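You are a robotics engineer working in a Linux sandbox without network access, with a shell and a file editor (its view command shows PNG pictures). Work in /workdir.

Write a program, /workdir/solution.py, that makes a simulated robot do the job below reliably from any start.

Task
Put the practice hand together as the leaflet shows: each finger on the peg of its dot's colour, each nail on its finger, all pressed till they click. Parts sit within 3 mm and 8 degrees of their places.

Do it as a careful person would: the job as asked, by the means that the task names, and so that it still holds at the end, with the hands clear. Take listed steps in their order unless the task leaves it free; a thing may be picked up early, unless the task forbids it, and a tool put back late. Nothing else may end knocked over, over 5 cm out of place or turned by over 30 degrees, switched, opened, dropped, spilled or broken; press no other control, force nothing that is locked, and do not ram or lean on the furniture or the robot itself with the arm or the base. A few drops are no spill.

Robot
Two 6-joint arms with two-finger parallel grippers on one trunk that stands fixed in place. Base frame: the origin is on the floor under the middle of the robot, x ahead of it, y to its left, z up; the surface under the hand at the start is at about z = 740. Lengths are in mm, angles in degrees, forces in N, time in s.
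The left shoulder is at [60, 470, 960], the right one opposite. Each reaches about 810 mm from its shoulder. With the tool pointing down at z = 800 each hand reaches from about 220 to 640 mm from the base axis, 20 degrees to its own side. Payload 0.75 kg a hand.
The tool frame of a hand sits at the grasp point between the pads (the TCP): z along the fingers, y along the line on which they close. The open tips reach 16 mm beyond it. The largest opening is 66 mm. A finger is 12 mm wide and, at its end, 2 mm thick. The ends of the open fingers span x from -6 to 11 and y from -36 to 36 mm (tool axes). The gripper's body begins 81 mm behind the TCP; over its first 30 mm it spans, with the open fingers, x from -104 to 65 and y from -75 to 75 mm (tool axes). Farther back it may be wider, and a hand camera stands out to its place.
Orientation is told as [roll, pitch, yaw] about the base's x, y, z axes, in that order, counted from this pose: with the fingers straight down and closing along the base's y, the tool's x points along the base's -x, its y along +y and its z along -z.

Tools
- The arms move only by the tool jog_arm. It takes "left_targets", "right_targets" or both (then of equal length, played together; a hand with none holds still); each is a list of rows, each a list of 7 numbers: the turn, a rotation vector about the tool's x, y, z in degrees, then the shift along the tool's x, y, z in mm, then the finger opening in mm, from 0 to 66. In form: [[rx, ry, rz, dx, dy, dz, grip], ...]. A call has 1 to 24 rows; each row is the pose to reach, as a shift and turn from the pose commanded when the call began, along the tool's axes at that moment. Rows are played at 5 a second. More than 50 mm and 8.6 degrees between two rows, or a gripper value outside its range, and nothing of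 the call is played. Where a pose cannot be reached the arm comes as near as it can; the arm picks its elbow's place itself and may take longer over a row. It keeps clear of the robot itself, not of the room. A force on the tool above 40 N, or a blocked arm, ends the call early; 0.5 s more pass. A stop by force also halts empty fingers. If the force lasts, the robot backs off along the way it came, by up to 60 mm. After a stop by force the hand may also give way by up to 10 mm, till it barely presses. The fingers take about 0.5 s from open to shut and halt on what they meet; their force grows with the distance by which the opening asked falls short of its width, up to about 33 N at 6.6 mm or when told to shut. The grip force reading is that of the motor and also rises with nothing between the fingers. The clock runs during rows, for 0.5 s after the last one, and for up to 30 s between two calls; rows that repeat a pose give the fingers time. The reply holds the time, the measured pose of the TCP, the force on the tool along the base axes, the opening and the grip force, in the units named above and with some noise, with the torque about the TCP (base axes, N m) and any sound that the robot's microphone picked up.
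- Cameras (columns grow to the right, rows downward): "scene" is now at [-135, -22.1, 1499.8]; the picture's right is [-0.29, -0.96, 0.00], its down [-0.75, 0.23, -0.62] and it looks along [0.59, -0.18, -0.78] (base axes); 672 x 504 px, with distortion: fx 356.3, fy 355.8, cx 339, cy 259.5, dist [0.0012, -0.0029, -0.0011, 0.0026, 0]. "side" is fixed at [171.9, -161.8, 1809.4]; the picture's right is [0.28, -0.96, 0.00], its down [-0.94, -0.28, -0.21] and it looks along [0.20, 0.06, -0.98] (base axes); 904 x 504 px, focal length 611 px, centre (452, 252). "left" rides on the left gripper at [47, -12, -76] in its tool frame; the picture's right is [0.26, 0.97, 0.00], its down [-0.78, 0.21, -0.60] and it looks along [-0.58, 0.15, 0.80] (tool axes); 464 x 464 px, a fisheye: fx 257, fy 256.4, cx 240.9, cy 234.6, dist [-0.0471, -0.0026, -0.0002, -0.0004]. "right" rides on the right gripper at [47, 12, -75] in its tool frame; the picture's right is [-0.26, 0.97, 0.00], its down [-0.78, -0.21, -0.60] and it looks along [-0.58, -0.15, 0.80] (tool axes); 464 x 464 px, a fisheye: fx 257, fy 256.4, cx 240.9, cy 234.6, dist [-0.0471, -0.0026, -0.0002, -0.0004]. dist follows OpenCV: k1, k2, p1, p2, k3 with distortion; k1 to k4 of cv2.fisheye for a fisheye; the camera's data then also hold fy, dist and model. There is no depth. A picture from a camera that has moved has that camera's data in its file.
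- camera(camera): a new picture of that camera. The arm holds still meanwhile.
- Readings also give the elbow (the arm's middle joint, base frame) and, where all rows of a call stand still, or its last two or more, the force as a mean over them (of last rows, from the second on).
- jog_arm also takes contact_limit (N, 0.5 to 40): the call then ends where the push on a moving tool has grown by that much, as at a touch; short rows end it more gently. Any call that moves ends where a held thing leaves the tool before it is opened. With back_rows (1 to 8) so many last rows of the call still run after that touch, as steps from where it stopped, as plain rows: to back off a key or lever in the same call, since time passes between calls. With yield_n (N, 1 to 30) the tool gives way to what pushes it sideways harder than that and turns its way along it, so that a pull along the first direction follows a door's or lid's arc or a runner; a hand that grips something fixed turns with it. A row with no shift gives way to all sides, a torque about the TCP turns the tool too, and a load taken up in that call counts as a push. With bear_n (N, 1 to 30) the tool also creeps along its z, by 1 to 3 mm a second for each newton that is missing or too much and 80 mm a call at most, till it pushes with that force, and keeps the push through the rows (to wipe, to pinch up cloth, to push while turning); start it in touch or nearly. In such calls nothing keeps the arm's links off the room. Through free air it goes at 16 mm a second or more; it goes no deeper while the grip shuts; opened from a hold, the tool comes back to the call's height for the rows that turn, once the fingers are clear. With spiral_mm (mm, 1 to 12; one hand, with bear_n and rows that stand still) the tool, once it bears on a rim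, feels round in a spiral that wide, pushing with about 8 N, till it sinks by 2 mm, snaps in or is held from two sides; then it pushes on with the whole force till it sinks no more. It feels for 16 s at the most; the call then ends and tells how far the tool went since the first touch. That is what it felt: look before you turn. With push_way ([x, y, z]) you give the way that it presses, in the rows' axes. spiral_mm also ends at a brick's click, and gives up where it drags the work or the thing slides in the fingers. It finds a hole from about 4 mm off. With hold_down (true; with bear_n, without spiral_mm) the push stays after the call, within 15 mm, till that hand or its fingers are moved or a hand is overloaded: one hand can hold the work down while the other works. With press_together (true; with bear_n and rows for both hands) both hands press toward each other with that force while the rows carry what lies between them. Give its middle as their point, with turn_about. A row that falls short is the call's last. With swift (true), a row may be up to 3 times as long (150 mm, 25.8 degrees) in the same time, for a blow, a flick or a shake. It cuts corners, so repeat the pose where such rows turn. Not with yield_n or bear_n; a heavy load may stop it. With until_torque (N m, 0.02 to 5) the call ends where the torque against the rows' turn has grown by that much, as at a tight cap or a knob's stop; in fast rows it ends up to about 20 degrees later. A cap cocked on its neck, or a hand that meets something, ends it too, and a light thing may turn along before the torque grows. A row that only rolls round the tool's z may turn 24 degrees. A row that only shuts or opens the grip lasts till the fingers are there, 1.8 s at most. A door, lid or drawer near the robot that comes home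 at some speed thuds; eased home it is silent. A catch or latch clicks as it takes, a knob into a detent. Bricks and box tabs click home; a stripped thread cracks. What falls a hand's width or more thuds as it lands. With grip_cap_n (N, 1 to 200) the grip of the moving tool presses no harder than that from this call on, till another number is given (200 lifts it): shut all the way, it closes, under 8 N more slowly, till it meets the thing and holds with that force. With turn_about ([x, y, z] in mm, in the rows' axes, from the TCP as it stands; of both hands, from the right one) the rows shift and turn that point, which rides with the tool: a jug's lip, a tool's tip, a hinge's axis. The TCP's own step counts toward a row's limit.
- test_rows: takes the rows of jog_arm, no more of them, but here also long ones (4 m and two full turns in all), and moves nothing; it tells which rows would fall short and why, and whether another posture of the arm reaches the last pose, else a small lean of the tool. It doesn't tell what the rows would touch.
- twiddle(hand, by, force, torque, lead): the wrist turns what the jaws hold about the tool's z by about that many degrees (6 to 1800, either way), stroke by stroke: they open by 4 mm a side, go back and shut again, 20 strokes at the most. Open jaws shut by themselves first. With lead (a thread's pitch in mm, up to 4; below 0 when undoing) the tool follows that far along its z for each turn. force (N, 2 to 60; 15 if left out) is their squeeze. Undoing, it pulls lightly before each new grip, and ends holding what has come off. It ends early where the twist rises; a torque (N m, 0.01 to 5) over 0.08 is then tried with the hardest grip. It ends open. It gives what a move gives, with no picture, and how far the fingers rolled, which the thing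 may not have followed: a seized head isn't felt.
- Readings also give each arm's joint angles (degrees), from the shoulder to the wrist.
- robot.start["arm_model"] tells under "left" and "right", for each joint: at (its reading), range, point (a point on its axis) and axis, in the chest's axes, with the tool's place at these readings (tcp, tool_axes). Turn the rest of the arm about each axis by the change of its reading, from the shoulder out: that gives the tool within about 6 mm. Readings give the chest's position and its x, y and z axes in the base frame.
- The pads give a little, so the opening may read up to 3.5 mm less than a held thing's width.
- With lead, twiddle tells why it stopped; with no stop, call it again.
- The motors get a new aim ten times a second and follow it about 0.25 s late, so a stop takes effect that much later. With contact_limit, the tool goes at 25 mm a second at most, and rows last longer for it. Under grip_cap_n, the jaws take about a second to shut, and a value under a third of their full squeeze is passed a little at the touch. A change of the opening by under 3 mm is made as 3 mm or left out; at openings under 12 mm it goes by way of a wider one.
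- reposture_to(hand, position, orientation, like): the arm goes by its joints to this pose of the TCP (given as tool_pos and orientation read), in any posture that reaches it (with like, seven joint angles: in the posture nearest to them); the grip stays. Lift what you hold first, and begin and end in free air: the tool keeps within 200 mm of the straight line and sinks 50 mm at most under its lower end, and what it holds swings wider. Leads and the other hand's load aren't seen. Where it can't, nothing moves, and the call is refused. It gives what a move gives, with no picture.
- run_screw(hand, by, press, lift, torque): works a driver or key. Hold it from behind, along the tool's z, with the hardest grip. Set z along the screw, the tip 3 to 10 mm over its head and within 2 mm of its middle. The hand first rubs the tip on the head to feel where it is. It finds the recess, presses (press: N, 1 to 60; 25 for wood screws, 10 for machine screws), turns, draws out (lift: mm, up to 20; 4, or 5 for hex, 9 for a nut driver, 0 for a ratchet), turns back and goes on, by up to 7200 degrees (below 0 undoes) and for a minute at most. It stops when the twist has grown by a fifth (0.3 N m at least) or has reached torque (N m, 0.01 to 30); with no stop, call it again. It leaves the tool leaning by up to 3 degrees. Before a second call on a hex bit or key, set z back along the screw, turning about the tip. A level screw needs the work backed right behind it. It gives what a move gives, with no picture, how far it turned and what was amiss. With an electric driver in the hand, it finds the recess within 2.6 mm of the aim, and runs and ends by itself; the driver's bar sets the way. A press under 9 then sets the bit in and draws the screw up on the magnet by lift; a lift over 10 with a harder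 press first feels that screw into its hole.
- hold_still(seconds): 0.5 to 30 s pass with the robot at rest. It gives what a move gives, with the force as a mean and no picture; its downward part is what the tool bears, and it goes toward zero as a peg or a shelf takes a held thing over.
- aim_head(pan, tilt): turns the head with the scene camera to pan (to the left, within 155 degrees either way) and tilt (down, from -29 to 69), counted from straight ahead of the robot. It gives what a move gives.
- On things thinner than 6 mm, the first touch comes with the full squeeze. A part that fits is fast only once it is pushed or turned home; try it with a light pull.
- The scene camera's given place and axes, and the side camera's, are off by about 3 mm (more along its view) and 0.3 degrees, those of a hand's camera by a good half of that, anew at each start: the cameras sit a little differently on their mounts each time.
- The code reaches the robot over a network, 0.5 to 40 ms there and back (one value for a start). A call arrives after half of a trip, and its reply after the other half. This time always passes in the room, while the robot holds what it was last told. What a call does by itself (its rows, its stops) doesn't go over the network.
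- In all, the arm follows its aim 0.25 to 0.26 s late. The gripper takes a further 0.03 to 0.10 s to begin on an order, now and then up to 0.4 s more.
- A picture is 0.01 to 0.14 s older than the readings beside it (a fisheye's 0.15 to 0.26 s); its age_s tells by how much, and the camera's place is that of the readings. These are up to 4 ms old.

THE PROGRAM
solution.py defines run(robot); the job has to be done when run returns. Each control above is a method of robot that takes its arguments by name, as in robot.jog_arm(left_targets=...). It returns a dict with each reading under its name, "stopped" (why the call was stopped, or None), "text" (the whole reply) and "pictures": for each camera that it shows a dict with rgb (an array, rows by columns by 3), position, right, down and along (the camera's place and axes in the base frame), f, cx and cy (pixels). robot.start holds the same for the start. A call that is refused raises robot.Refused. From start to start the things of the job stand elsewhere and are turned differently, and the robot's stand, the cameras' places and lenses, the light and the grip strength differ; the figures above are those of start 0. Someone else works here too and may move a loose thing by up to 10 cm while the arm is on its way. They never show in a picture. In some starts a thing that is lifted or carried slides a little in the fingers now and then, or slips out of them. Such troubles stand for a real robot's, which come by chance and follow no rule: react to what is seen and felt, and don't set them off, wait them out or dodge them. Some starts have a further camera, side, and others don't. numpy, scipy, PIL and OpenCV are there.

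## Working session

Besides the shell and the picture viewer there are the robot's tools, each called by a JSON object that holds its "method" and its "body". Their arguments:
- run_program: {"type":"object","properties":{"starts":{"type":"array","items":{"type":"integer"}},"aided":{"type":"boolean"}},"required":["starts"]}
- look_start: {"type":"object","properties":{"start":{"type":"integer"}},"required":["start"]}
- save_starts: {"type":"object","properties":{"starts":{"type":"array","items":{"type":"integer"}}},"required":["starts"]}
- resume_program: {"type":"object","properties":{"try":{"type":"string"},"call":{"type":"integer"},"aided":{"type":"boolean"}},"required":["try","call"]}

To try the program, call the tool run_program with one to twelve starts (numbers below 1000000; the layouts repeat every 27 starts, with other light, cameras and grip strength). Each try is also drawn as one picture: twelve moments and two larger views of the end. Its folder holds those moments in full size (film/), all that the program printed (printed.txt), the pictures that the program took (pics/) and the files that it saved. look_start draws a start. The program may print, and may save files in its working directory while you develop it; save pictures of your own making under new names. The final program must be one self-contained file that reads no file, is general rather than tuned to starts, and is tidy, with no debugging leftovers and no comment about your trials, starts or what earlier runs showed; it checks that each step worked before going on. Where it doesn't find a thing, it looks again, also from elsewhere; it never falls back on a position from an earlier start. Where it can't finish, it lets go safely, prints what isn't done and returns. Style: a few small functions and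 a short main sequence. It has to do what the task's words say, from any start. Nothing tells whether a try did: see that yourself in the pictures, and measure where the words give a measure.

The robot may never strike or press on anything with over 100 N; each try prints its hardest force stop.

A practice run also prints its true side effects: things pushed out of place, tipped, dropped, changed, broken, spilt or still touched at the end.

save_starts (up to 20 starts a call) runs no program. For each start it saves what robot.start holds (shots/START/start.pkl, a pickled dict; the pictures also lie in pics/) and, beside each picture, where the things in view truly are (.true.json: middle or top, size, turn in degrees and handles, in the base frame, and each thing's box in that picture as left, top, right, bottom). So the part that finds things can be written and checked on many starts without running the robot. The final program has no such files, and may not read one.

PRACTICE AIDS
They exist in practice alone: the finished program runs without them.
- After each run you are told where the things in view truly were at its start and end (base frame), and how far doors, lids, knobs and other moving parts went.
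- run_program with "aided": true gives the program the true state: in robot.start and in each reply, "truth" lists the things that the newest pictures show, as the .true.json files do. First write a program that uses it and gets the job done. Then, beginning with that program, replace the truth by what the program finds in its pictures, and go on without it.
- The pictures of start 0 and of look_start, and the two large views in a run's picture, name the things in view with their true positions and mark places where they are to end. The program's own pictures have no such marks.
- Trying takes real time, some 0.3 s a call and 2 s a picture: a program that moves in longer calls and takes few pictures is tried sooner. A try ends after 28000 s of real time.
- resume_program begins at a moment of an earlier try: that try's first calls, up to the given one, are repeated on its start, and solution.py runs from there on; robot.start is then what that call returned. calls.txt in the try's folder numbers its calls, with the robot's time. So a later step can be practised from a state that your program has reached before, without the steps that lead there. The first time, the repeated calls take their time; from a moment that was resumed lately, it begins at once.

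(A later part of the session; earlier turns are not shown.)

```bash
cd /workdir && cat f_job.py dev.py z2.py build.sh
```

```text
# ---------------------------------------------------------- taking the parts

def grip_at(along, height, turn=0, pitch=0, roll=0):
    """The tool's pose in a part's frame, the tips of the jaws at a given place."""
    return twist(along, 0, height, rz=turn) @ twist(ry=pitch) @ twist(rx=roll) @ twist(PAD_X, 0, TIP_Z) @ DOWN


FINGER_GRIP, NAIL_GRIP = grip_at(-28, 4), grip_at(-1, -1)


def middle_of(name, pose):
    return pose @ twist(-FINGERS[name][0] / 2)


def locate_finger(bench, name):
    """Look at the loose fingers from close by, the likeliest first, till the right dot shows."""
    length, *_, dot, _ = FINGERS[name]

    def unlikeliness(patch):
        known = name in bench.last_seen and norm(patch[0][:2, 3] - bench.last_seen[name][:2, 3]) < 30
        return -1 if known else abs(patch[1] - length - 5)

    for spot, view in bench.look_round(middle[:2, 3] for middle, _ in sorted(bench.loose, key=unlikeliness)):
        for (middle, _), turn in itertools.product(skin_patches(flatten(view)), (0, 180)):
            if norm(middle[:2, 3] - spot) < 120:
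                guess = middle @ twist(rz=turn) @ twist(length / 2)
                pose, share = view.fit(SHAPES[name], guess, (6, 6, 2, .3, .3, 8), (8, 6, 4, 2, 2))
                if share > .7 and view.shows(dot, place(pose, DOT)):
                    bench.last_seen[name] = middle_of(name, pose)
                    return level(pose)
    raise Trouble("the %s finger is not to be seen" % name)


def take_hold(arm, pose, grip, widths, lifts):
    """Go down the last bit, shut the jaws on a part and lift it gently."""
    arm.creep(pose @ grip, .7)
    arm.open(0)
    if not widths[0] < arm.width < widths[1]:
        raise Trouble("the jaws missed the part")
    arm.hold, start = inv(arm.pose) @ pose, arm.pose
    for height in lifts:
        arm.move(twist(z=height) @ start, .4, .2)


def pick_finger(bench, arm, name, pose, grip, opening):
    arm.grip = opening
    bench.travel(arm, arm.drawn_in(pose @ grip @ twist(z=-45)))
    for back, span in ((35, 15), (18, 4)):
        arm.move(pose @ grip @ twist(z=-back), last=.3)
        view = arm.look()
        pose, share = view.fit(SHAPES[name], view.search(SHAPES[name], pose, span, (-4, 0, 4)), (5, 5, 3, .3, .3, 5))
        if share < .6:
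            raise Trouble("the %s finger is not where it was" % name)
        pose = level(pose)
    take_hold(arm, pose, grip, (10, 23), (10,))


def ready_for_fitting(bench, pose, but, stretch=585, margin=0):
    """Whether the right hand can take a finger that lies so by its root, from straight above."""
    tool = pose @ FINGER_GRIP
    return (bench.right.stretch(tool) < stretch and bench.fits(tool, 30, but, margin)
            and bench.right.reaches(tool, stretch))


def good_spots(bench, name, pose):
    """Free places for a finger where the right hand can take it well, those nearest to its pose first."""
    here = middle_of(name, pose)
    body = at_height(np.array(list(itertools.product(np.linspace(0, -FINGERS[name][0], 6), (-9, 9)))), 5)
    spots = [twist(x, y, TABLE, rz=turn) for x in range(260, 540, 30) for y in range(-210, 130, 30)
             for turn in range(-120, 150, 30)]
    spots = [spot for spot in spots if bench.right.stretch(spot @ FINGER_GRIP) < 565
             and bench.free(place(spot, body), here, 18) and bench.fits(spot @ FINGER_GRIP, 30, here, 12)]
    return sorted(spots, key=lambda spot: norm(untwist(inv(pose) @ spot) * (1, 1, 0, 0, 0, .5)))


def plan_relay(bench, name, pose):
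    """An arm, its grip on an awkward finger before and after shutting, its opening and a better spot."""
    length, here, spots = FINGERS[name][0], middle_of(name, pose), good_spots(bench, name, pose)
    ways = itertools.product((length * -.45, -15, 22 - length), (0, 180), (0, 15, -15, 30, -30, -42),
                             (0, 8, -8, 16, -16), (0, 15, -15, 30, -30))
    for along, turn, pitch, roll, skew in sorted(ways, key=lambda w: abs(w[2]) / 25 + abs(w[3]) / 8 + abs(w[4]) / 15
                                                 + abs(w[0] / length + .45) * 2):
        opening = 30 + abs(skew) / 4
        height = 3 + (5 * abs(pitch) + 13 * abs(roll)) / 60
        grip, shut = grip_at(along, height, turn + skew, pitch, roll), grip_at(along, height, turn, pitch, roll)
        for arm in (bench.right, bench.left):
            if arm.stretch(pose @ grip) < 585 and bench.fits(pose @ grip, opening, here) and arm.reaches(pose @ grip):
                for spot in spots:
                    if (arm.stretch(spot @ shut) < 580 and bench.fits(spot @ shut, opening, here, 6)
                            and arm.reaches(spot @ shut) and bench.right.reaches(spot @ FINGER_GRIP)):
                        return arm, grip, shut, opening, spot
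    raise Trouble("the %s finger lies out of reach" % name)


def put_down(bench, arm, tool):
    bench.travel(arm, twist(z=25) @ tool)
    arm.move(twist(z=6) @ tool, last=.5)
    arm.move(tool, .4, .2)
    arm.hold = None
    arm.open(30)
    arm.move(arm.pose @ twist(z=-30), 1, .5)


def relay(bench, name, pose):
    """Lay a finger down where the right hand can take it well."""
    arm, grip, shut, opening, spot = plan_relay(bench, name, pose)
    pick_finger(bench, bench.use(arm), name, pose, grip, opening)
    put_down(bench, arm, spot @ shut)
    bench.last_seen[name] = middle_of(name, spot)
    bench.loose = [patch for patch in bench.loose if norm(patch[0][:2, 3] - middle_of(name, pose)[:2, 3]) > 30]
    bench.loose.append((middle_of(name, spot), FINGERS[name][0] + 5))


def fetch_finger(bench, name):
    for _ in range(3):
        pose = locate_finger(bench, name)
        if ready_for_fitting(bench, pose, middle_of(name, pose)):
            return pick_finger(bench, bench.use(bench.right), name, pose, FINGER_GRIP, 30)
        relay(bench, name, pose)
    raise Trouble("the %s finger does not come to lie well" % name)


def find_holder(bench, view, span=0):
    """Correct the holder's pose from a close view, and learn the order of the nails on it."""
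    holder = bench.holder
    if span:
        holder = view.search(holder_shape(())[:1], holder, span, (-4, 0, 4), 2)
    if bench.rack is None:
        seen = [view.colours(place(holder @ post, NAIL_TOP)) for post in POSTS]
        bench.rack = min(itertools.permutations(NAILS), key=lambda rack: sum(c[name] for c, name in zip(seen, rack)))
    shape = holder_shape([name if name not in bench.mounted else None for name in bench.rack])
    holder, share = view.fit(shape, view.search(shape, holder, 4, (-2, 0, 2), 1), (5, 5, 4 if span else 1, .3, .3, 3))
    if share < .6:
        raise Trouble("the nail holder is not where it was")
    bench.holder = level(holder)


def fetch_nail(bench, name):
    arm = bench.use(bench.right)
    arm.grip = 28
    bench.travel(arm, arm.drawn_in(twist(z=35) @ bench.holder @ NAIL_GRIP))
    find_holder(bench, arm.look(), 16)
    post = POSTS[bench.rack.index(name)]
    for height in (22, 9):
        arm.move(twist(z=height) @ bench.holder @ post @ NAIL_GRIP, last=.3)
        view = arm.look()
        find_holder(bench, view)
        if not view.shows(name, place(bench.holder @ post, NAIL_TOP)):
            raise Trouble("the %s nail is not on its post" % name)
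    take_hold(arm, bench.holder @ post, NAIL_GRIP, (10, 22), (4, 9, 16))


# --------------------------------------------------------- fitting the parts

def find_hand(bench, view, span=0):
    """Correct the base's pose from a close view."""
    hand, base = bench.hand(), bench.base
    if span:
        base = view.fit(hand, view.search(hand, base, span, (-3, 0, 3), 2), (5, 5, 4, .3, .3, 3), (8, 6, 4, 3))[0]
    base, share = view.fit(hand, level(base), (2, 2, 2, .2, .2, .6))
    if share < .6:
        raise Trouble("the base is not where it was")
    bench.base = base


def find_play(bench, view, finger):
    """Note how far a finger is turned on its peg."""
    peg = twist(-ROOT_TO_PEG)
    pose, share = view.fit(moved(SHAPES[finger], inv(peg)), bench.base @ bench.mounted[finger] @ peg,
                           (.3, .3, .1, .1, .1, 1.5), (6, 4, 3, 2))
    if share > .55:
        slot = place(inv(bench.seat(finger) @ peg) @ pose, (ROOT_TO_PEG + TIP_TO_SLOT - FINGERS[finger][0], 0, 0))
        bench.mounted[finger] = SEATS[finger] @ peg @ twist(rz=np.degrees(slot[1] / slot[0])) @ inv(peg)


def sight(bench, name, span=0):
    """Look at the held part and at its seat: the part's shift and turn from there."""
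    arm = bench.right
    view = arm.look()
    doubt = (3, .7, 1.5, 1.5, 3, 1) if name in FINGERS else (3, 1, .6, 1, 3, 1)
    pose, share = view.fit(SHAPES[name], arm.pose @ arm.hold, doubt, (10, 6, 4, 3, 2, 2))
    if share < .55:
        raise Trouble("the part is not where it was in the jaws")
    arm.hold = inv(arm.pose) @ pose
    view.hiding += moved(SHAPES[name], pose, 3)
    find_hand(bench, view, span)
    if name in NAILS:
        find_play(bench, view, NAILS[name][0])
    return untwist(inv(bench.seat(name)) @ pose)


def lower_into_place(bench, name):
    """Bring the held part over its seat by sight, then lower it till its peg or tab is well in."""
    arm = bench.right
    hover, steps, inside = (6.5, (4.5, 2.5, 1), 2.6) if name in FINGERS else (9.5, (6, 3.5, 1), 4.2)

    def tool(height):
        return twist(z=height) @ bench.seat(name) @ inv(arm.hold)

    def gap():
        return arm.pose[2, 3] - tool(0)[2, 3]

    bench.travel(arm, arm.drawn_in(tool(42)))
    sight(bench, name, 14)
    arm.move(arm.drawn_in(tool(24)), last=.3)
    sight(bench, name)
    arm.creep(tool(hover + 4), 1)
    sight(bench, name)
    for _ in range(12):
        arm.creep(tool(hover), .4)
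        miss = sight(bench, name)
        if norm(miss[:2]) < 1 and abs(miss[5]) < 1:
            for height in steps:
                if gap() < height + 4.5:
                    arm.move(tool(height), .3, .15, touching=True)
            if gap() > inside and name in FINGERS:
                arm.press([6])
            elif gap() > inside:
                arm.feel()
            miss = sight(bench, name)
            if miss[2] < inside and norm(miss[:2]) < 2.5:
                return
            arm.rise(hover + 1 - miss[2])
    raise Trouble("the part does not go into its seat")


def let_go(arm, name):
    arm.hold = None
    arm.open(arm.width + 4.5)
    arm.move(twist(z=20 if name in FINGERS else 12) @ arm.pose, .6, .3)


def press_home(bench, name):
    """Press on a part with the tips of the shut jaws."""
    arm = bench.right
    tool = bench.seat(name) @ (grip_at(-ROOT_TO_PEG, 17.5) if name in FINGERS else grip_at(-1, 4))
    arm.open(0)
    arm.creep(twist(z=4) @ tool, .8)
    arm.move(tool, .3, .15, touching=True)
    arm.press((8, 14, 20, 26, 32, 38, 52))
    arm.rise(8)


def is_in_place(bench, name):
    """Look down on a part's seat, and note whether the part is there."""
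    arm = bench.right
    arm.grip = 50
    over = arm.drawn_in(bench.seat(name) @ grip_at(-25, 40))
    if norm(over[:2, 3] - arm.pose[:2, 3]) > 45:
        bench.travel(arm, over)
    else:
        arm.move(over)
    view = arm.look()
    jaws = view.hiding
    view.hiding = jaws + moved(SHAPES[name], bench.seat(name), 3)
    find_hand(bench, view, 6)
    if name in NAILS:
        find_play(bench, view, NAILS[name][0])
    view.hiding = jaws + [piece for nail in bench.mounted if nail in NAILS and nail != name
                          for piece in moved(SHAPES[nail], bench.seat(nail), 3)]
    pose, share = view.fit(SHAPES[name], bench.seat(name), (2, 2, 1, 1, 1, 3))
    miss = untwist(inv(bench.seat(name)) @ pose)
    if share < .55 or norm(miss[:3]) > 2.8 or norm(miss[3:]) > 7:
        bench.mounted.pop(name, None)
        return False
    bench.mounted[name] = inv(bench.base) @ bench.seat(name)
    if name in FINGERS:
        find_play(bench, view, name)
    return True


def click_home(bench, name, due):
    """Press till the clicks that are due have been heard: this part first, then any that may have come loose."""
    under = [NAILS[name][0]] if name in NAILS else []
    for part in [name, *under, *(other for other in bench.mounted if other not in (name, *under))]:
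        if bench.link.clicks < due and is_in_place(bench, part):
            press_home(bench, part)
    return bench.link.clicks >= due


# ----------------------------------------------------------------- the job

def back_off(bench):
    for arm in (bench.right, bench.left):
        if arm.pose[2, 3] < CRUISE:
            arm.relax()
            arm.play([arm.joints_for(arm.drawn_in(twist(z=30) @ arm.pose)) + arm.lead])


def empty_hands(bench, name):
    """Lay a part that is still held on a free bit of the table."""
    finger, height = (name, 0) if name in FINGERS else (NAILS[name][0], TAB)
    for arm in (bench.right, bench.left):
        if arm.hold is not None:
            tools = (spot @ twist(z=height) @ inv(arm.hold) for spot in good_spots(bench, finger, twist(400)))
            tool = next((tool for tool in tools if bench.fits(tool, 30) and arm.reaches(tool)), None)
            if tool is None:
                raise Trouble("there is no room to lay the part down")
            put_down(bench, bench.use(arm), tool)
            bench.survey()


def is_well_held(arm, name):
    if arm.hold is None:
        return False
    off = untwist(arm.hold @ (FINGER_GRIP if name in FINGERS else NAIL_GRIP))
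    return name in NAILS or norm(off[:3]) < 8 and norm(off[3:]) < 8


def assemble(bench, name):
    """Fetch a part, fit it and press it home; after any trouble look afresh and try again."""
    due, released = bench.link.clicks + 1, name in bench.mounted
    for attempt in range(7):
        try:
            if attempt:
                back_off(bench)
            if attempt or name in FINGERS:
                bench.survey()
            if not released:
                if not is_well_held(bench.right, name):
                    empty_hands(bench, name)
                    (fetch_finger if name in FINGERS else fetch_nail)(bench, name)
                lower_into_place(bench, name)
                released = True
                let_go(bench.right, name)
                if bench.link.clicks < due:
                    press_home(bench, name)
            released = is_in_place(bench, name)
            if released:
                return click_home(bench, name, due)
        except Trouble as trouble:
            print("%s: %s" % (name, trouble))
    return False


def clear_away(bench, name):
    """Lay down what is held and take both hands clear; whether that worked."""
    for _ in range(3):
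        try:
            back_off(bench)
            empty_hands(bench, name)
            bench.park(bench.right)
            bench.park(bench.left)
            return True
        except Trouble as trouble:
            print("clearing away: %s" % trouble)
    return False


def run(robot):
    bench, undone = Bench(robot), list(SHAPES)
    for name in 2 * undone:
        if name in undone and (name in FINGERS or NAILS[name][0] in bench.mounted):
            if assemble(bench, name):
                undone.remove(name)
            elif not clear_away(bench, name):
                break
    clear_away(bench, name)
    print("not done: " + ", ".join(undone) if undone else "all ten parts are in place and have clicked")


import pickle, time, sys, traceback
np.set_printoptions(precision=2, suppress=True, linewidth=200)
LOG = []; STATE = dict(bench=None, calls=0, t0=time.time())
def overlay(view, items, s=2):
    im = cv2.resize(np.clip(view.image, 0, 255).astype(np.uint8)[..., ::-1], None, fx=s, fy=s, interpolation=cv2.INTER_CUBIC)
    for pixels in items:
        for u in pixels:
            cv2.circle(im, tuple(int(v) for v in ((u + .5) * s - .5) * 16), 12, (0, 255, 255), -1, cv2.LINE_AA, 4)
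    return np.ascontiguousarray(im[::-1, ::-1]) if view.fisheye else im
def log(*a):
    print(*a, file=STATE['file']); STATE['file'].flush()
def shape_name(shape):
    return 'base' if shape[0] is BASE[0] else next((n for n, s in SHAPES.items() if s is shape), 'other')
_fit = View.fit
def fit(self, shape, guess, doubt, reaches=(6, 4, 3, 2, 2)):
    pose, share = _fit(self, shape, guess, doubt, reaches)
    who = sys._getframe(1).f_code.co_name
    if not hasattr(self, 'number'):
        self.number = len(LOG); self.marks = []
        LOG.append(dict(tag=who, view={k: v for k, v in self.__dict__.items() if k not in ('hiding', 'marks', 'image')}, fits=[], mounted=dict(STATE['bench'].mounted) if STATE['bench'] else {}, tool=getattr(self, 'tool', None)))
        LOG[-1]['view']['image'] = np.clip(self.image.round(), 0, 255).astype(np.uint8)
    e = LOG[self.number]
    e['fits'].append((who, shape_name(shape), guess, pose, share))
    px = self.outline(shape, pose)[1]
    if share > .3: self.marks.append(px)
    cv2.imwrite(f"ov_{self.number:03d}_{e['tag']}.jpg", overlay(self, self.marks))
    log(f'   [{self.number}] {who} {shape_name(shape)} {share:.2f} n{len(px)}', untwist(inv(guess) @ pose))
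    return pose, share
View.fit = fit
_look = Arm.look
def look(self):
    v = _look(self); v.tool = (self.name, self.pose, self.width, self.q, self.offset, self.mount); return v
Arm.look = look
_rect = rectangle
def rectangle(*a):
    r = _rect(*a); log('   rectangle', a[1], round(r[0], 2), untwist(r[1])); return r
_move = Arm.move
def move(self, goal, *a, **k):
    q0, aim0 = self.q, self.aim
    _move(self, goal, *a, **k)
    if STATE.get('moves', True):
        log('         mv', sys._getframe(1).f_code.co_name, self.name[0], 'miss', place(self.pose, (0, 0, TIP_Z)) - place(goal, (0, 0, TIP_Z)), 'st', round(self.stretch(goal)), 'want', (self.joints_for(goal) - q0)[:3], 'short', (self.joints_for(goal) - self.q), 'aim-q', (self.aim - self.q)[:3], 'lead', self.lead[:3], 'slack', self.slack[:3])
Arm.move = move
_call = Link.call
def call(self, control, **kw):
    r = _call(self, control, **kw)
    STATE['calls'] += 1; STATE['clock'] = r.get('clock', STATE.get('clock'))
    if r.get('truth'): STATE['truth'] = r['truth']
    f = sys._getframe(1); chain = []
    while f and len(chain) < 5: chain.append(f.f_code.co_name); f = f.f_back
    extra = [l for l in r['text'].split('\n') if not l.startswith(('left_', 'right_', 'chest', 'head ', 'clock', 'right joints', 'left joints', 'stops so')) and l.strip() and 'picture' not in l]
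    if extra and control != 'camera' or 'heard' in r['text'] or 'press' in chain or 'feel' in chain:
        n = 'left' if 'left_targets' in kw else 'right'
        log('      ', STATE['calls'], [c for c in chain if c not in ('jog', 'play', 'g')][:2], r.get(n + '_tool_pos'), 'F', r.get(n + '_force'), 'w', r.get(n + '_gripper_width'), [e[:100] for e in extra] or '')
    return r
Link.call = call
_sight = sight
def sight(*a):
    r = _sight(*a); log('      miss', r, 'hold', untwist(inv(a[0].right.hold) @ DOWN @ twist(-PAD_X, 0, -TIP_Z))); return r
_terr = Trouble.__init__
def terr(self, *a): _terr(self, *a); log('TROUBLE', *a, 'call', STATE['calls'])
Trouble.__init__ = terr
def traced(f):
    def g(*a, **k):
        names = [x for x in a if isinstance(x, str)] + [x.name for x in a if isinstance(x, Arm)]
        b = STATE['bench']
        log(f.__name__, *names, 'call', STATE['calls'], 'clock', STATE.get('clock'), 'real', round(time.time() - STATE['t0']))
        if f.__name__ == 'assemble' and not STATE.get('resumed'): checkpoint(a[1])
        r = f(*a, **k)
        if f.__name__ == 'plan_relay': log('   plan', r[0].name, untwist(r[1] @ DOWN), r[3], untwist(r[4]))
        if f.__name__ == 'locate_finger': log('   at', untwist(r))
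        if f.__name__ == 'take_hold': log('   width', a[0].width, 'off', untwist(a[0].hold @ a[2]))
        if f.__name__ == 'is_in_place':
            log('   ->', r, 'clicks', b.link.clicks, 'of', len(b.mounted), [(t['name'], t['centre'], t['yaw'], t['tilt']) for t in STATE.get('truth', []) if a[1] in t['name'] or 'base' in t['name']])
        return r
    g.__name__ = f.__name__
    return g
def checkpoint(name):
    import os
    if os.path.exists(f'state_{name}.pkl'): name += '2'
    b = STATE['bench']
    d = {k: v for k, v in b.__dict__.items() if k not in ('link', 'right', 'left')}
    arms = {n: {k: v for k, v in getattr(b, n).__dict__.items() if k not in ('link', 'reply')} for n in ('right', 'left')}
    pickle.dump((d, arms, STATE['calls'], b.link.clicks), open(f'state_{name}.pkl', 'wb'))
def revive(robot, path):
    d, arms, STATE['calls'], clicks = pickle.load(open(path, 'rb'))
    b = Bench.__new__(Bench); b.__dict__.update(d); b.link = Link(robot); b.link.clicks = clicks
    for n, s in arms.items():
        A = Arm.__new__(Arm); A.__dict__.update(s); A.link = b.link; A.reply = robot.start; setattr(b, n, A)
    STATE['bench'] = b
    return b
for _n in 'locate_finger take_hold pick_finger plan_relay relay fetch_finger fetch_nail lower_into_place let_go press_home is_in_place assemble put_down clear_away'.split():
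    if _n in globals(): globals()[_n] = traced(globals()[_n])
Bench.calibrate = traced(Bench.calibrate)
_init = Bench.__init__
def init(self, robot):
    _init(self, robot); STATE['bench'] = self
Bench.__init__ = init
_run = run
def run(robot):
    STATE['file'] = open('log.txt', 'w')
    try:
        (main if 'main' in globals() else _run)(robot)
    except BaseException:
        log(traceback.format_exc()); raise
    finally:
        pickle.dump(LOG, open('log.pkl', 'wb'))
def main(robot):
    bench = revive(robot, '/workdir/runs/031_start1002/state_purple.pkl')
    arm = bench.right
    fetch_nail(bench, 'purple')
    lower_into_place(bench, 'purple')
#!/bin/bash
cat a_geo.py b_see.py c_arm.py d_find.py e_bench.py f_job.py "$@" > solution.py
python3 -c "import solution"
```

```bash
cd /workdir && cut -c1-260 runs/032_start1002/log.txt | head -120
```

```text
fetch_nail purple call 564 clock None real 687
         mv travel r miss [-5.32  1.99 -5.9 ] st 484 want [-33.76  23.39 -40.08] short [ 0.21 -0.4  -0.57 -0.35 -0.22  0.27] aim-q [ 0.25 -0.04 -0.41] lead [ 0.03 -0.4  -0.35] slack [0.13 0.55 0.19]
   [0] find_holder other 0.89 n158 [ 0.1   0.72 -0.19 -0.17  0.03  0.14]
         mv fetch_nail r miss [-0.7   3.18 -3.64] st 529 want [ -7.27   9.25 -16.02] short [-0.1  -0.52  0.23 -0.38 -0.58  0.02] aim-q [-0.2  -0.38 -0.3 ] lead [-0.   -0.59 -0.26] slack [0.15 0.45 0.15]
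   [1] find_holder other 0.98 n164 [ 0.79  0.98 -0.26 -0.31  0.15 -0.11]
         mv fetch_nail r miss [1.34 0.66 0.  ] st 527 want [-0.13  0.67  0.73] short [-0.03 -0.16  0.32 -0.3  -0.18 -0.15] aim-q [-0.18 -0.3   0.2 ] lead [-0.01 -0.64 -0.15] slack [0.16 0.41 0.21]
   [2] find_holder other 0.94 n164 [ 0.24  0.29 -0.38 -0.32  0.15  0.01]
take_hold right call 570 clock 1017.5 real 692
         mv creep r miss [ 0.57 -0.23 -0.13] st 527 want [0.01 0.76 0.51] short [ 0.01 -0.11  0.19 -0.06 -0.05 -0.05] aim-q [ 0.01 -0.34  0.25] lead [-0.01 -0.68 -0.09] slack [0.16 0.39 0.25]
         mv take_hold r miss [ 0.18  0.   -1.76] st 528 want [-0.   -0.4  -0.08] short [ 0.06 -0.4   0.41 -0.19 -0.28  0.05] aim-q [ 0.05 -1.47  0.14] lead [-0.01 -0.82 -0.09] slack [0.16 0.47 0.25]
         mv take_hold r miss [-1.75  0.72 -6.21] st 528 want [ 0.06 -0.89  0.3 ] short [ 0.04 -0.72  0.08  0.02 -0.   -0.06] aim-q [ 0.11 -2.01  0.24] lead [-0.01 -1.03 -0.06] slack [0.16 0.59 0.26]
         mv take_hold r miss [ 0.97  0.63 -1.99] st 528 want [ 0.04 -1.38 -0.1 ] short [ 0.03 -0.31  0.18 -0.41  0.09  0.12] aim-q [ 0.08 -1.93 -0.14] lead [-0.01 -1.14  0.  ] slack [0.16 0.65 0.23]
   width 14.3 off [ 0.52  0.22 -0.33 -0.19 -0.15 -0.08]
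lower_into_place purple call 575 clock 1027.9 real 699
         mv travel r miss [ 2.97 -0.86  5.34] st 334 want [ 49.11 -33.59  54.66] short [ 0.01  1.04 -0.18  0.59  0.34 -0.22] aim-q [ 0.16 -0.75  0.05] lead [-0.01 -0.93 -0.06] slack [0.16 0.53 0.19]
   [3] sight purple 0.95 n37 [-0.19 -0.41  0.48  0.01 -1.67  0.29]
   [3] find_hand base 0.97 n459 [ 0.33  0.89 -0.12 -0.02  0.01 -0.06]
   [3] find_hand base 0.97 n459 [-0.   -0.    0.01 -0.1  -0.01  0.  ]
   [3] find_play other 0.94 n53 [-0.01  0.06 -0.   -0.    0.    0.39]
      miss [ 2.02 -2.52 47.85 -0.33 -2.92  0.22] hold [-0.39  0.15 -1.79 -0.2   1.83 -0.37]
         mv lower_into_place r miss [1.79 0.73 4.17] st 338 want [ 0.12  4.83 -1.08] short [ 0.02  0.85 -0.21 -0.14  0.28  0.06] aim-q [ 0.17  0.46 -0.47] lead [-0.   -0.72 -0.13] slack [0.16 0.65 0.23]
   [4] sight purple 1.00 n37 [-0.06  0.07  0.27  0.05  0.04  0.29]
   [4] find_hand base 0.95 n431 [ 0.83  0.36 -0.62  0.01 -0.04 -0.02]
   [4] find_play other 0.87 n55 [-0.1   0.01  0.01 -0.   -0.    0.13]
      miss [ 0.95  0.36 29.13  0.09 -0.81  0.11] hold [-0.33  0.07 -2.05 -0.25  1.78 -0.66]
         mv creep r miss [ 3.19 -0.26  3.77] st 337 want [-0.03  2.72 -0.04] short [ 0.07  0.61  0.09  0.28  0.11 -0.04] aim-q [ 0.02  0.54 -0.13] lead [-0.   -0.51 -0.13] slack [0.16 0.77 0.23]
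         mv creep r miss [ 1.45 -0.68  1.34] st 337 want [0.07 0.61 0.09] short [ 0.08  0.21  0.05  0.24  0.05 -0.11] aim-q [0.19 0.47 0.12] lead [-0.   -0.44 -0.13] slack [0.16 0.81 0.23]
         mv creep r miss [-0.25 -0.31 -0.61] st 337 want [0.08 0.21 0.05] short [-0.05 -0.1  -0.    0.21  0.01 -0.31] aim-q [ 0.08  0.27 -0.02] lead [-0.   -0.47 -0.13] slack [0.16 0.79 0.23]
   [5] sight purple 0.97 n37 [-0.11  0.    0.2  -0.06 -0.45 -0.1 ]
   [5] find_hand base 0.92 n407 [-0.68 -0.09  0.41 -0.01 -0.08  0.04]
   [5] find_play other 0.83 n59 [-0.05 -0.02  0.01  0.    0.   -0.24]
      miss [ 0.28 -0.44 12.73 -0.17 -0.33 -0.02] hold [-0.24  0.07 -2.25 -0.2   2.24 -0.56]
         mv creep r miss [0.87 0.15 0.89] st 338 want [-0.04  0.64 -0.15] short [-0.03  0.04  0.2   0.1  -0.21 -0.23] aim-q [-0.1   0.36 -0.17] lead [-0.   -0.46 -0.07] slack [0.16 0.8  0.19]
         mv creep r miss [0.89 0.4  0.87] st 338 want [-0.03  0.04  0.2 ] short [-0.01  0.08  0.12 -0.05 -0.08  0.01] aim-q [-0.06 -0.02  0.25] lead [-0.   -0.46 -0.02] slack [0.16 0.8  0.22]
         mv creep r miss [ 0.51 -0.39  0.37] st 338 want [-0.01  0.08  0.12] short [-0.03  0.07 -0.01  0.28  0.06 -0.27] aim-q [-0.04  0.28  0.19] lead [-0.   -0.46 -0.03] slack [0.16 0.8  0.22]
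         mv creep r miss [ 0.38 -0.3   0.09] st 338 want [-0.03  0.07 -0.01] short [-0.05 -0.01  0.05  0.27 -0.02 -0.18] aim-q [-0.09  0.09  0.01] lead [-0.   -0.46 -0.03] slack [0.16 0.8  0.22]
         mv creep r miss [0.05 0.65 0.39] st 338 want [-0.05 -0.01  0.05] short [-0.01  0.05  0.03 -0.22 -0.04  0.44] aim-q [-0.09 -0.5   0.11] lead [-0.   -0.46 -0.03] slack [0.16 0.8  0.22]
   [6] sight purple 1.00 n37 [-0.02  0.05  0.19 -0.01 -0.31  0.02]
   [6] find_hand base 0.92 n390 [-0.04 -0.02  0.15 -0.03 -0.05  0.06]
   [6] find_play other 0.81 n53 [-0.01  0.02 -0.   -0.    0.    0.18]
      miss [ 0.2   0.92  9.87  0.16 -0.37  0.07] hold [-0.24  0.02 -2.44 -0.19  2.55 -0.57]
         mv lower_into_place r miss [-0.66 -0.15  0.43] st 339 want [-0.07  0.78 -0.19] short [-0.04  0.19 -0.21  0.1   0.09  0.05] aim-q [-0.16  0.53 -0.45] lead [-0.   -0.46 -0.03] slack [0.16 0.8  0.22]
         mv lower_into_place r miss [0.21 0.19 1.25] st 339 want [-0.04  0.59 -0.17] short [ 0.01  0.16  0.1  -0.08 -0.28 -0.06] aim-q [-0.06  0.5  -0.15] lead [-0.   -0.46 -0.03] slack [0.16 0.8  0.22]
         mv lower_into_place r miss [0.39 0.18 1.32] st 338 want [0.01 0.56 0.13] short [-0.13  0.24 -0.03  0.27 -0.05 -0.18] aim-q [-0.11  0.59  0.17] lead [-0.   -0.46 -0.03] slack [0.16 0.8  0.22]
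   [7] sight purple 1.00 n37 [-0.05 -0.04  0.1  -0.02  0.1  -0.1 ]
   [7] find_hand base 0.89 n398 [ 0.04  0.08 -0.27 -0.04 -0.09 -0.08]
   [7] find_play other 0.77 n61 [-0.03 -0.02  0.   -0.   -0.   -0.17]
      miss [ 0.34 -0.3   2.73 -0.16 -0.04  0.3 ] hold [-0.18  0.06 -2.54 -0.17  2.45 -0.47]
```

```bash
cd /workdir && grep -n -E "assemble|TROUBLE|width|->" runs/031_start1002/log.txt | cut -c1-200 | tail -50; grep -E "width" runs/031_start10*/log.txt | cut -c1-140
```

```text
3:assemble thumb call 2 clock None real 2
26:   width 20.4 off [ 0.1   0.64  0.74 -0.16  0.01  0.07]
38:   width 20.4 off [-0.26  0.09 -0.44  0.09 -0.11 -0.02]
67:   -> True clicks 1 of 1 []
68:assemble index call 81 clock 135.1 real 111
89:   width 17.4 off [ 0.29  1.01  0.07 -0.27 -0.05  0.01]
102:   width 17.2 off [ 0.06  1.67 -0.1  -0.28  0.13 -0.04]
136:   -> True clicks 2 of 2 []
137:assemble middle call 170 clock 297.6 real 241
153:   width 16.0 off [1.83 0.58 0.84 0.14 0.28 0.36]
163:   width 17.2 off [ 1.23  0.84 -0.31 -0.24  0.22  0.01]
191:   -> True clicks 3 of 3 []
192:assemble ring call 241 clock 434.4 real 342
204:   width 16.8 off [ 0.35  0.71  0.96 -0.16  0.23 -0.02]
236:   -> True clicks 4 of 4 []
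237:assemble little call 298 clock 535.9 real 427
253:   width 15.1 off [-5.44 -0.77  4.15  0.23 -0.75 -0.04]
263:   width 15.3 off [ 0.   -0.44  0.53  0.16  0.07  0.08]
292:   -> True clicks 5 of 5 []
293:assemble white call 368 clock 670.6 real 536
299:   width 14.7 off [ 0.71 -0.62  0.84  0.2   0.05 -0.11]
346:   -> True clicks 6 of 6 []
347:assemble pink call 432 clock 786.6 real 633
353:   width 14.7 off [ 1.77  0.18  0.68 -0.08  0.36  0.26]
392:   -> True clicks 7 of 7 []
393:assemble red call 482 clock 874.9 real 708
399:   width 17.8 off [ 0.08 -0.94 -0.51  0.23 -0.04  0.16]
434:   -> True clicks 8 of 8 []
435:assemble teal call 524 clock 944.1 real 764
441:   width 12.8 off [ 0.11  0.32  0.21 -0.05  0.05  0.03]
475:   -> True clicks 9 of 9 []
476:assemble purple call 564 clock 1010.0 real 821
482:   width 14.3 off [-1.62 -1.06 -2.89  0.12 -0.15 -0.04]
611:TROUBLE the part does not go into its seat call 712
731:TROUBLE the part does not go into its seat call 841
857:TROUBLE the part does not go into its seat call 971
971:TROUBLE the part does not go into its seat call 1098
1098:TROUBLE the part does not go into its seat call 1229
1206:TROUBLE the part does not go into its seat call 1346
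1338:TROUBLE the part does not go into its seat call 1482
1340:TROUBLE there is no room to lay the part down call 1484
1341:TROUBLE there is no room to lay the part down call 1486
1342:TROUBLE there is no room to lay the part down call 1486
1344:TROUBLE there is no room to lay the part down call 1486
1345:TROUBLE there is no room to lay the part down call 1486
1346:TROUBLE there is no room to lay the part down call 1486
runs/031_start1000/log.txt:   width 20.4 off [ 0.63 -0.3   0.48 -0.04  0.08  0.1 ]
runs/031_start1000/log.txt:   width 20.4 off [ 0.95 -0.39  2.14  0.15  0.03 -0.17]
runs/031_start1000/log.txt:   width 17.3 off [-0.15  0.08  0.2   0.03 -0.   -0.15]
runs/031_start1000/log.txt:   width 17.3 off [-0.55 -0.42  0.47  0.04 -0.14  0.1 ]
runs/031_start1000/log.txt:   width 15.6 off [-0.31  1.42 -0.24 -0.41  0.04  0.05]
runs/031_start1000/log.txt:   width 17.3 off [ 0.36  0.12  0.56  0.05 -0.02  0.01]
runs/031_start1000/log.txt:   width 16.7 off [ 0.46 -0.02 -0.21  0.01  0.19  0.04]
runs/031_start1000/log.txt:   width 16.7 off [ 0.67  0.34  2.26 -0.09  0.01  0.14]
runs/031_start1000/log.txt:   width 15.3 off [ 0.34  1.18  2.16  0.02 -0.08 -0.05]
runs/031_start1000/log.txt:   width 17.7 off [ 0.03  0.22  0.75 -0.03 -0.04 -0.1 ]
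runs/031_start1000/log.txt:   width 12.9 off [-0.5   0.49 -0.37  0.03  0.15 -0.1 ]
runs/031_start1000/log.txt:   width 14.3 off [ 0.02  0.16 -0.02  0.03  0.12 -0.03]
runs/031_start1001/log.txt:   width 20.1 off [-0.68 -0.26 -0.79 -0.14 -0.23  0.08]
runs/031_start1001/log.txt:   width 20.1 off [-0.69  0.12 -0.49 -0.15 -0.07 -0.11]
runs/031_start1001/log.txt:   width 16.3 off [-0.27 -0.37  0.48  0.    0.03  0.09]
runs/031_start1001/log.txt:   width 17.5 off [-0.35 -1.5  -3.06  0.06 -0.09  0.36]
runs/031_start1001/log.txt:   width 15.6 off [-0.19 -0.25  0.24 -0.01  0.13 -0.4 ]
runs/031_start1001/log.txt:   width 17.5 off [ 0.88  0.09 -0.4  -0.13  0.01  0.29]
runs/031_start1001/log.txt:   width 14.8 off [-0.68  0.73 -0.68 -0.23 -0.13  0.03]
runs/031_start1001/log.txt:   width 16.7 off [ 1.01 -0.58  0.63  0.13  0.05  0.53]
runs/031_start1001/log.txt:   width 15.2 off [-0.52  0.58  0.2  -0.07 -0.2   0.26]
runs/031_start1001/log.txt:   width 15.2 off [ 0.03  0.04 -1.21  0.04  0.   -0.1 ]
runs/031_start1001/log.txt:   width 14.8 off [ 0.22  0.57 -0.71  0.12 -0.23 -0.16]
runs/031_start1001/log.txt:   width 14.8 off [ 0.13  0.06  0.11  0.05 -0.17 -0.43]
runs/031_start1001/log.txt:   width 17.9 off [-0.6  -0.14  0.69 -0.06 -0.2  -0.04]
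runs/031_start1001/log.txt:   width 12.9 off [ 0.04  0.47  0.34 -0.02  0.08  0.02]
runs/031_start1001/log.txt:   width 14.4 off [ 0.93 -1.45  0.5   0.11  0.17 -0.47]
runs/031_start1002/log.txt:   width 20.4 off [ 0.1   0.64  0.74 -0.16  0.01  0.07]
runs/031_start1002/log.txt:   width 20.4 off [-0.26  0.09 -0.44  0.09 -0.11 -0.02]
runs/031_start1002/log.txt:   width 17.4 off [ 0.29  1.01  0.07 -0.27 -0.05  0.01]
runs/031_start1002/log.txt:   width 17.2 off [ 0.06  1.67 -0.1  -0.28  0.13 -0.04]
runs/031_start1002/log.txt:   width 16.0 off [1.83 0.58 0.84 0.14 0.28 0.36]
runs/031_start1002/log.txt:   width 17.2 off [ 1.23  0.84 -0.31 -0.24  0.22  0.01]
runs/031_start1002/log.txt:   width 16.8 off [ 0.35  0.71  0.96 -0.16  0.23 -0.02]
runs/031_start1002/log.txt:   width 15.1 off [-5.44 -0.77  4.15  0.23 -0.75 -0.04]
runs/031_start1002/log.txt:   width 15.3 off [ 0.   -0.44  0.53  0.16  0.07  0.08]
runs/031_start1002/log.txt:   width 14.7 off [ 0.71 -0.62  0.84  0.2   0.05 -0.11]
runs/031_start1002/log.txt:   width 14.7 off [ 1.77  0.18  0.68 -0.08  0.36  0.26]
runs/031_start1002/log.txt:   width 17.8 off [ 0.08 -0.94 -0.51  0.23 -0.04  0.16]
runs/031_start1002/log.txt:   width 12.8 off [ 0.11  0.32  0.21 -0.05  0.05  0.03]
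runs/031_start1002/log.txt:   width 14.3 off [-1.62 -1.06 -2.89  0.12 -0.15 -0.04]
runs/031_start1003/log.txt:   width 20.2 off [ 0.22 -0.44  0.02  0.18 -0.05  0.01]
runs/031_start1003/log.txt:   width 20.2 off [-0.82  0.04 -0.73 -0.06 -0.18  0.39]
runs/031_start1003/log.txt:   width 16.5 off [-0.01  0.28  0.06 -0.07  0.03 -0.18]
runs/031_start1003/log.txt:   width 17.2 off [-1.02 -0.38 -0.31  0.27 -0.27 -0.09]
runs/031_start1003/log.txt:   width 17.0 off [-0.74 -0.44  2.26  0.08 -0.11  0.62]
runs/031_start1003/log.txt:   width 17.2 off [ 0.28  0.12  0.57 -0.11  0.02  0.09]
runs/031_start1003/log.txt:   width 15.5 off [-0.33 -0.27  0.36  0.13 -0.18  0.28]
runs/031_start1003/log.txt:   width 16.8 off [ 0.14  0.05 -0.83  0.1  -0.03 -0.06]
runs/031_start1003/log.txt:   width 15.0 off [ 1.04 -0.08  2.14 -0.03  0.05 -0.07]
runs/031_start1003/log.txt:   width 15.2 off [ 1.59  1.1  -0.61 -0.31  0.35  0.06]
runs/031_start1003/log.txt:   width 14.8 off [ 0.01 -0.25 -0.54 -0.05  0.01  0.17]
runs/031_start1003/log.txt:   width 17.8 off [ 0.31 -0.35 -0.75  0.07  0.09  0.52]
runs/031_start1003/log.txt:   width 12.8 off [ 0.47 -1.57  0.39  0.63 -0.04 -0.17]
runs/031_start1003/log.txt:   width 14.2 off [-0.5  -1.7   0.17  0.31 -0.12  0.03]
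runs/031_start1004/log.txt:   width 20.2 off [-2.55 -0.97 -1.31  0.11 -0.09 -0.28]
runs/031_start1004/log.txt:   width 20.2 off [-0.27 -0.44 -0.37  0.08 -0.27  0.1 ]
runs/031_start1004/log.txt:   width 16.5 off [-0.04 -0.07  0.06 -0.02 -0.01  0.01]
runs/031_start1004/log.txt:   width 17.4 off [-5.06 -1.11 -2.69  0.3  -1.28  0.19]
runs/031_start1004/log.txt:   width 17.4 off [ 0.2   0.03 -0.28  0.11 -0.1   0.18]
runs/031_start1004/log.txt:   width 15.4 off [ 0.31  0.25 -0.58 -0.05 -0.1  -0.14]
runs/031_start1004/log.txt:   width 16.7 off [ 3.25 -0.22  1.01  0.03  0.67  0.17]
runs/031_start1004/log.txt:   width 15.4 off [-0.1  -1.2  -0.24  0.22  0.04  0.09]
runs/031_start1004/log.txt:   width 14.7 off [-0.15  0.19  0.34 -0.12 -0.1  -0.11]
runs/031_start1004/log.txt:   width 14.7 off [-0.01 -0.5   0.35 -0.03 -0.08 -0.19]
runs/031_start1004/log.txt:   width 17.8 off [-1.22 -1.19 -1.13  0.11 -0.1  -0.11]
runs/031_start1004/log.txt:   width 12.8 off [-0.73 -0.3   0.22 -0.08 -0.29 -0.28]
runs/031_start1004/log.txt:   width 14.3 off [ 0.47  0.44  0.39 -0.19 -0.    0.14]
runs/031_start1005/log.txt:   width 20.2 off [ 0.19 -0.63  0.24  0.24  0.27  0.  ]
runs/031_start1005/log.txt:   width 20.2 off [ 0.12 -0.27  0.24 -0.04  0.14  0.36]
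runs/031_start1005/log.txt:   width 17.3 off [-0.16  0.34 -0.29 -0.24  0.03  0.01]
runs/031_start1005/log.txt:   width 15.6 off [ 0.28 -0.5  -0.59 -0.09 -0.16 -0.02]
runs/031_start1005/log.txt:   width 17.3 off [-0.27 -0.31 -0.4  -0.14  0.13  0.04]
runs/031_start1005/log.txt:   width 15.3 off [-0.01  0.01 -0.76  0.04 -0.06  0.09]
runs/031_start1005/log.txt:   width 16.8 off [ 1.02 -0.26 -0.31 -0.16  0.36  0.2 ]
runs/031_start1005/log.txt:   width 15.3 off [ 0.09  0.18 -0.16 -0.13  0.26 -0.01]
runs/031_start1005/log.txt:   width 14.8 off [ 0.19  0.17 -0.44  0.01 -0.09  0.02]
runs/031_start1005/log.txt:   width 17.9 off [ 0.1   0.11  0.21 -0.03 -0.19  0.18]
runs/031_start1005/log.txt:   width 12.8 off [-0.07 -0.91  0.36  0.37 -0.14 -0.03]
runs/031_start1005/log.txt:   width 14.3 off [-0.02 -0.06 -0.09  0.01 -0.07 -0.12]
runs/031_start1006/log.txt:   width 20.3 off [-0.25  0.98 -0.67 -0.2  -0.15  0.06]
runs/031_start1006/log.txt:   width 16.4 off [ 0.1   0.6  -0.35 -0.01 -0.08 -0.12]
runs/031_start1006/log.txt:   width 17.2 off [ 1.26  0.19  1.64  0.31 -0.05  0.35]
runs/031_start1006/log.txt:   width 15.6 off [ 0.27  0.52  2.14 -0.02 -0.11  0.03]
runs/031_start1006/log.txt:   width 17.2 off [ 0.03  0.5  -0.17  0.13  0.31  0.19]
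runs/031_start1006/log.txt:   width 16.8 off [ 0.42  0.15  0.67  0.14 -0.26  0.25]
runs/031_start1006/log.txt:   width 16.8 off [-1.77  0.48 -0.74 -0.43 -0.27  0.01]
runs/031_start1006/log.txt:   width 15.2 off [ 0.7  -0.72 -0.43  0.09  0.01 -0.13]
runs/031_start1006/log.txt:   width 15.2 off [-0.09  0.19  1.14 -0.19 -0.2  -0.13]
runs/031_start1006/log.txt:   width 14.8 off [-0.33  0.35 -0.2  -0.22 -0.14  0.4 ]
runs/031_start1006/log.txt:   width 14.8 off [ 1.05  0.58  0.17 -0.18  0.23 -0.15]
runs/031_start1006/log.txt:   width 17.9 off [ 0.77 -0.52  0.9   0.15  0.05  0.06]
runs/031_start1006/log.txt:   width 12.9 off [-0.54 -0.47  0.38 -0.01  0.22  0.01]
runs/031_start1006/log.txt:   width 14.4 off [ 0.26 -0.41 -0.06  0.1   0.15  0.02]
runs/031_start1007/log.txt:   width 17.3 off [-0.06  0.9  -0.18 -0.38 -0.13  0.01]
runs/031_start1007/log.txt:   width 15.4 off [-0.34  0.45  0.85 -0.19  0.04 -0.24]
runs/031_start1007/log.txt:   width 16.8 off [ 0.63 -0.53  0.62 -0.07  0.15 -0.4 ]
runs/031_start1007/log.txt:   width 15.3 off [ 0.01  0.01  0.18  0.06 -0.14 -0.01]
runs/031_start1007/log.txt:   width 15.3 off [-0.07 -0.58  0.61  0.16 -0.03  0.03]
runs/031_start1007/log.txt:   width 14.8 off [-0.83  0.06 -0.15 -0.04 -0.09  0.36]
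runs/031_start1007/log.txt:   width 12.8 off [0.44 0.12 0.01 0.08 0.   0.05]
runs/031_start1007/log.txt:   width 14.3 off [ 0.27 -0.41  0.19  0.19  0.08  0.15]
runs/031_start1007/log.txt:   width 20.3 off [ 0.55 -0.1  -0.88 -0.02  0.11 -0.48]
runs/031_start1007/log.txt:   width 20.3 off [ 0.41  0.22  0.64 -0.01 -0.06  0.24]
runs/031_start1007/log.txt:   width 16.9 off [ 0.01  0.38  0.17  0.01 -0.01 -0.16]
runs/031_start1007/log.txt:   width 17.3 off [ 3.32 -2.87  2.16  0.52  0.74  0.05]
runs/031_start1007/log.txt:   width 14.8 off [-0.43 -0.05  0.1   0.07 -0.11  0.04]
runs/031_start1007/log.txt:   width 17.8 off [-0.35 -0.33 -0.26  0.16  0.11 -0.16]
runs/031_start1008/log.txt:   width 15.5 off [ 3.06 -1.47  1.73  0.33  0.4  -0.06]
runs/031_start1008/log.txt:   width 17.4 off [ 1.08  0.01  1.2  -0.05  0.28  0.  ]
runs/031_start1008/log.txt:   width 16.6 off [-0.1  -0.27 -0.16  0.   -0.18 -0.12]
runs/031_start1008/log.txt:   width 16.6 off [-0.07 -0.14 -0.4  -0.19  0.11  0.21]
runs/031_start1008/log.txt:   width 15.2 off [-0.31  0.15 -0.79 -0.04 -0.14 -0.12]
runs/031_start1008/log.txt:   width 15.2 off [-0.19 -0.1  -1.02 -0.04  0.19 -0.08]
runs/031_start1008/log.txt:   width 14.8 off [ 1.13 -0.91  1.29  0.25  0.17 -0.06]
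runs/031_start1008/log.txt:   width 12.9 off [ 0.6  -0.66  0.02  0.05 -0.12  0.1 ]
runs/031_start1008/log.txt:   width 14.4 off [ 0.38 -1.65 -0.14 -0.02 -0.   -0.17]
runs/031_start1008/log.txt:   width 20.4 off [ 0.21  0.42  0.59 -0.02 -0.07 -0.08]
runs/031_start1008/log.txt:   width 20.4 off [ 0.65 -0.52 -0.43  0.08  0.14  0.04]
runs/031_start1008/log.txt:   width 16.3 off [ 0.31 -0.19 -1.11 -0.09  0.07 -0.27]
runs/031_start1008/log.txt:   width 17.4 off [ 0.   -0.77  0.18  0.17 -0.1   0.19]
runs/031_start1008/log.txt:   width 14.8 off [ 0.34  0.44 -0.07  0.03  0.    0.27]
runs/031_start1008/log.txt:   width 17.8 off [ 1.4  -0.81  0.62  0.27  0.14 -0.24]
runs/031_start1009/log.txt:   width 20.5 off [-0.11 -0.81  0.44  0.32 -0.17 -0.11]
runs/031_start1009/log.txt:   width 17.8 off [-0.91  0.88 -0.19 -0.05 -0.29  0.04]
runs/031_start1009/log.txt:   width 17.2 off [-1.15  0.07 -1.27  0.   -0.25  0.08]
runs/031_start1009/log.txt:   width 15.8 off [ 0.81 -1.12  0.26  0.33  0.31 -0.01]
runs/031_start1009/log.txt:   width 17.2 off [-0.35  0.15 -0.56  0.08 -0.08 -0.07]
runs/031_start1009/log.txt:   width 14.9 off [-0.47  0.14 -0.22  0.05 -0.21 -0.19]
runs/031_start1009/log.txt:   width 16.8 off [-0.37  0.34 -0.91 -0.   -0.04  0.04]
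runs/031_start1009/log.txt:   width 15.2 off [ 0.73 -0.09  0.38  0.09  0.13  0.11]
runs/031_start1009/log.txt:   width 15.2 off [-0.36 -1.19  1.01  0.38 -0.16 -0.13]
runs/031_start1009/log.txt:   width 14.9 off [-0.29  0.18  0.53  0.28  0.07 -0.15]
runs/031_start1009/log.txt:   width 14.9 off [ 0.18 -1.37  0.08  0.18 -0.11 -0.21]
runs/031_start1009/log.txt:   width 17.8 off [ 1.12 -0.9   0.19  0.05  0.1   0.37]
runs/031_start1009/log.txt:   width 12.9 off [0.18 0.38 0.33 0.11 0.22 0.04]
runs/031_start1009/log.txt:   width 14.2 off [ 0.23  0.12  0.28  0.04 -0.14 -0.09]
runs/031_start1010/log.txt:   width 20.4 off [ 0.96  0.63  0.64 -0.07  0.2  -0.58]
runs/031_start1010/log.txt:   width 20.4 off [ 0.23 -0.52 -0.23 -0.02  0.   -0.16]
runs/031_start1010/log.txt:   width 16.4 off [ 0.4   0.13 -0.11 -0.11  0.    0.17]
runs/031_start1010/log.txt:   width 17.2 off [ 0.53  0.2   1.57 -0.12 -0.1   0.25]
runs/031_start1010/log.txt:   width 17.2 off [-0.28  1.43  2.63 -0.03 -0.13  0.28]
runs/031_start1010/log.txt:   width 15.2 off [ 0.04  0.4  -0.49  0.03 -0.12 -0.09]
runs/031_start1010/log.txt:   width 16.8 off [ 1.64 -0.12  0.84 -0.03  0.3  -0.17]
runs/031_start1010/log.txt:   width 15.2 off [ 3.48  0.17  2.97 -0.03  0.46 -0.1 ]
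runs/031_start1010/log.txt:   width 15.2 off [ 0.02 -0.42  0.33  0.07 -0.04 -0.11]
runs/031_start1010/log.txt:   width 14.8 off [-0.79  0.48  0.01 -0.23 -0.38  0.19]
runs/031_start1010/log.txt:   width 14.8 off [ 0.31  0.95  0.31 -0.02 -0.01  0.26]
runs/031_start1010/log.txt:   width 17.8 off [-1.9   0.13 -0.5  -0.08 -0.48 -0.14]
runs/031_start1010/log.txt:   width 12.8 off [ 0.35 -0.39 -0.03  0.13  0.12 -0.11]
runs/031_start1010/log.txt:   width 14.4 off [ 0.04  0.25  0.06 -0.15 -0.06 -0.3 ]
runs/031_start1011/log.txt:   width 20.3 off [-0.   -0.19 -0.62 -0.05  0.24  0.03]
runs/031_start1011/log.txt:   width 20.3 off [ 0.31  0.37  0.42 -0.04 -0.02  0.04]
runs/031_start1011/log.txt:   width 16.4 off [ 0.56 -0.45  0.72  0.15  0.09  0.18]
runs/031_start1011/log.txt:   width 17.2 off [ 0.03 -0.02  0.13  0.26  0.18 -0.07]
runs/031_start1011/log.txt:   width 17.2 off [0.07 0.24 0.   0.04 0.13 0.  ]
runs/031_start1011/log.txt:   width 15.2 off [ 0.75  0.19  0.36 -0.12  0.04 -0.25]
runs/031_start1011/log.txt:   width 16.8 off [ 0.94  0.7   0.6  -0.45  0.13 -0.14]
runs/031_start1011/log.txt:   width 15.2 off [-0.2   0.57  0.8  -0.25 -0.06  0.31]
runs/031_start1011/log.txt:   width 15.2 off [ 0.55  0.7  -0.74  0.06  0.07  0.03]
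runs/031_start1011/log.txt:   width 14.8 off [ 0.68 -2.15 -0.05  0.43  0.22  0.44]
runs/031_start1011/log.txt:   width 14.8 off [-0.76  0.2  -0.76  0.01 -0.13  0.04]
runs/031_start1011/log.txt:   width 17.9 off [-0.93 -0.4  -1.33  0.09 -0.22 -0.18]
runs/031_start1011/log.txt:   width 12.9 off [ 0.12  0.08 -0.72 -0.02 -0.06 -0.28]
runs/031_start1011/log.txt:   width 14.4 off [-0.84 -0.19 -0.28 -0.06 -0.26 -0.17]
```

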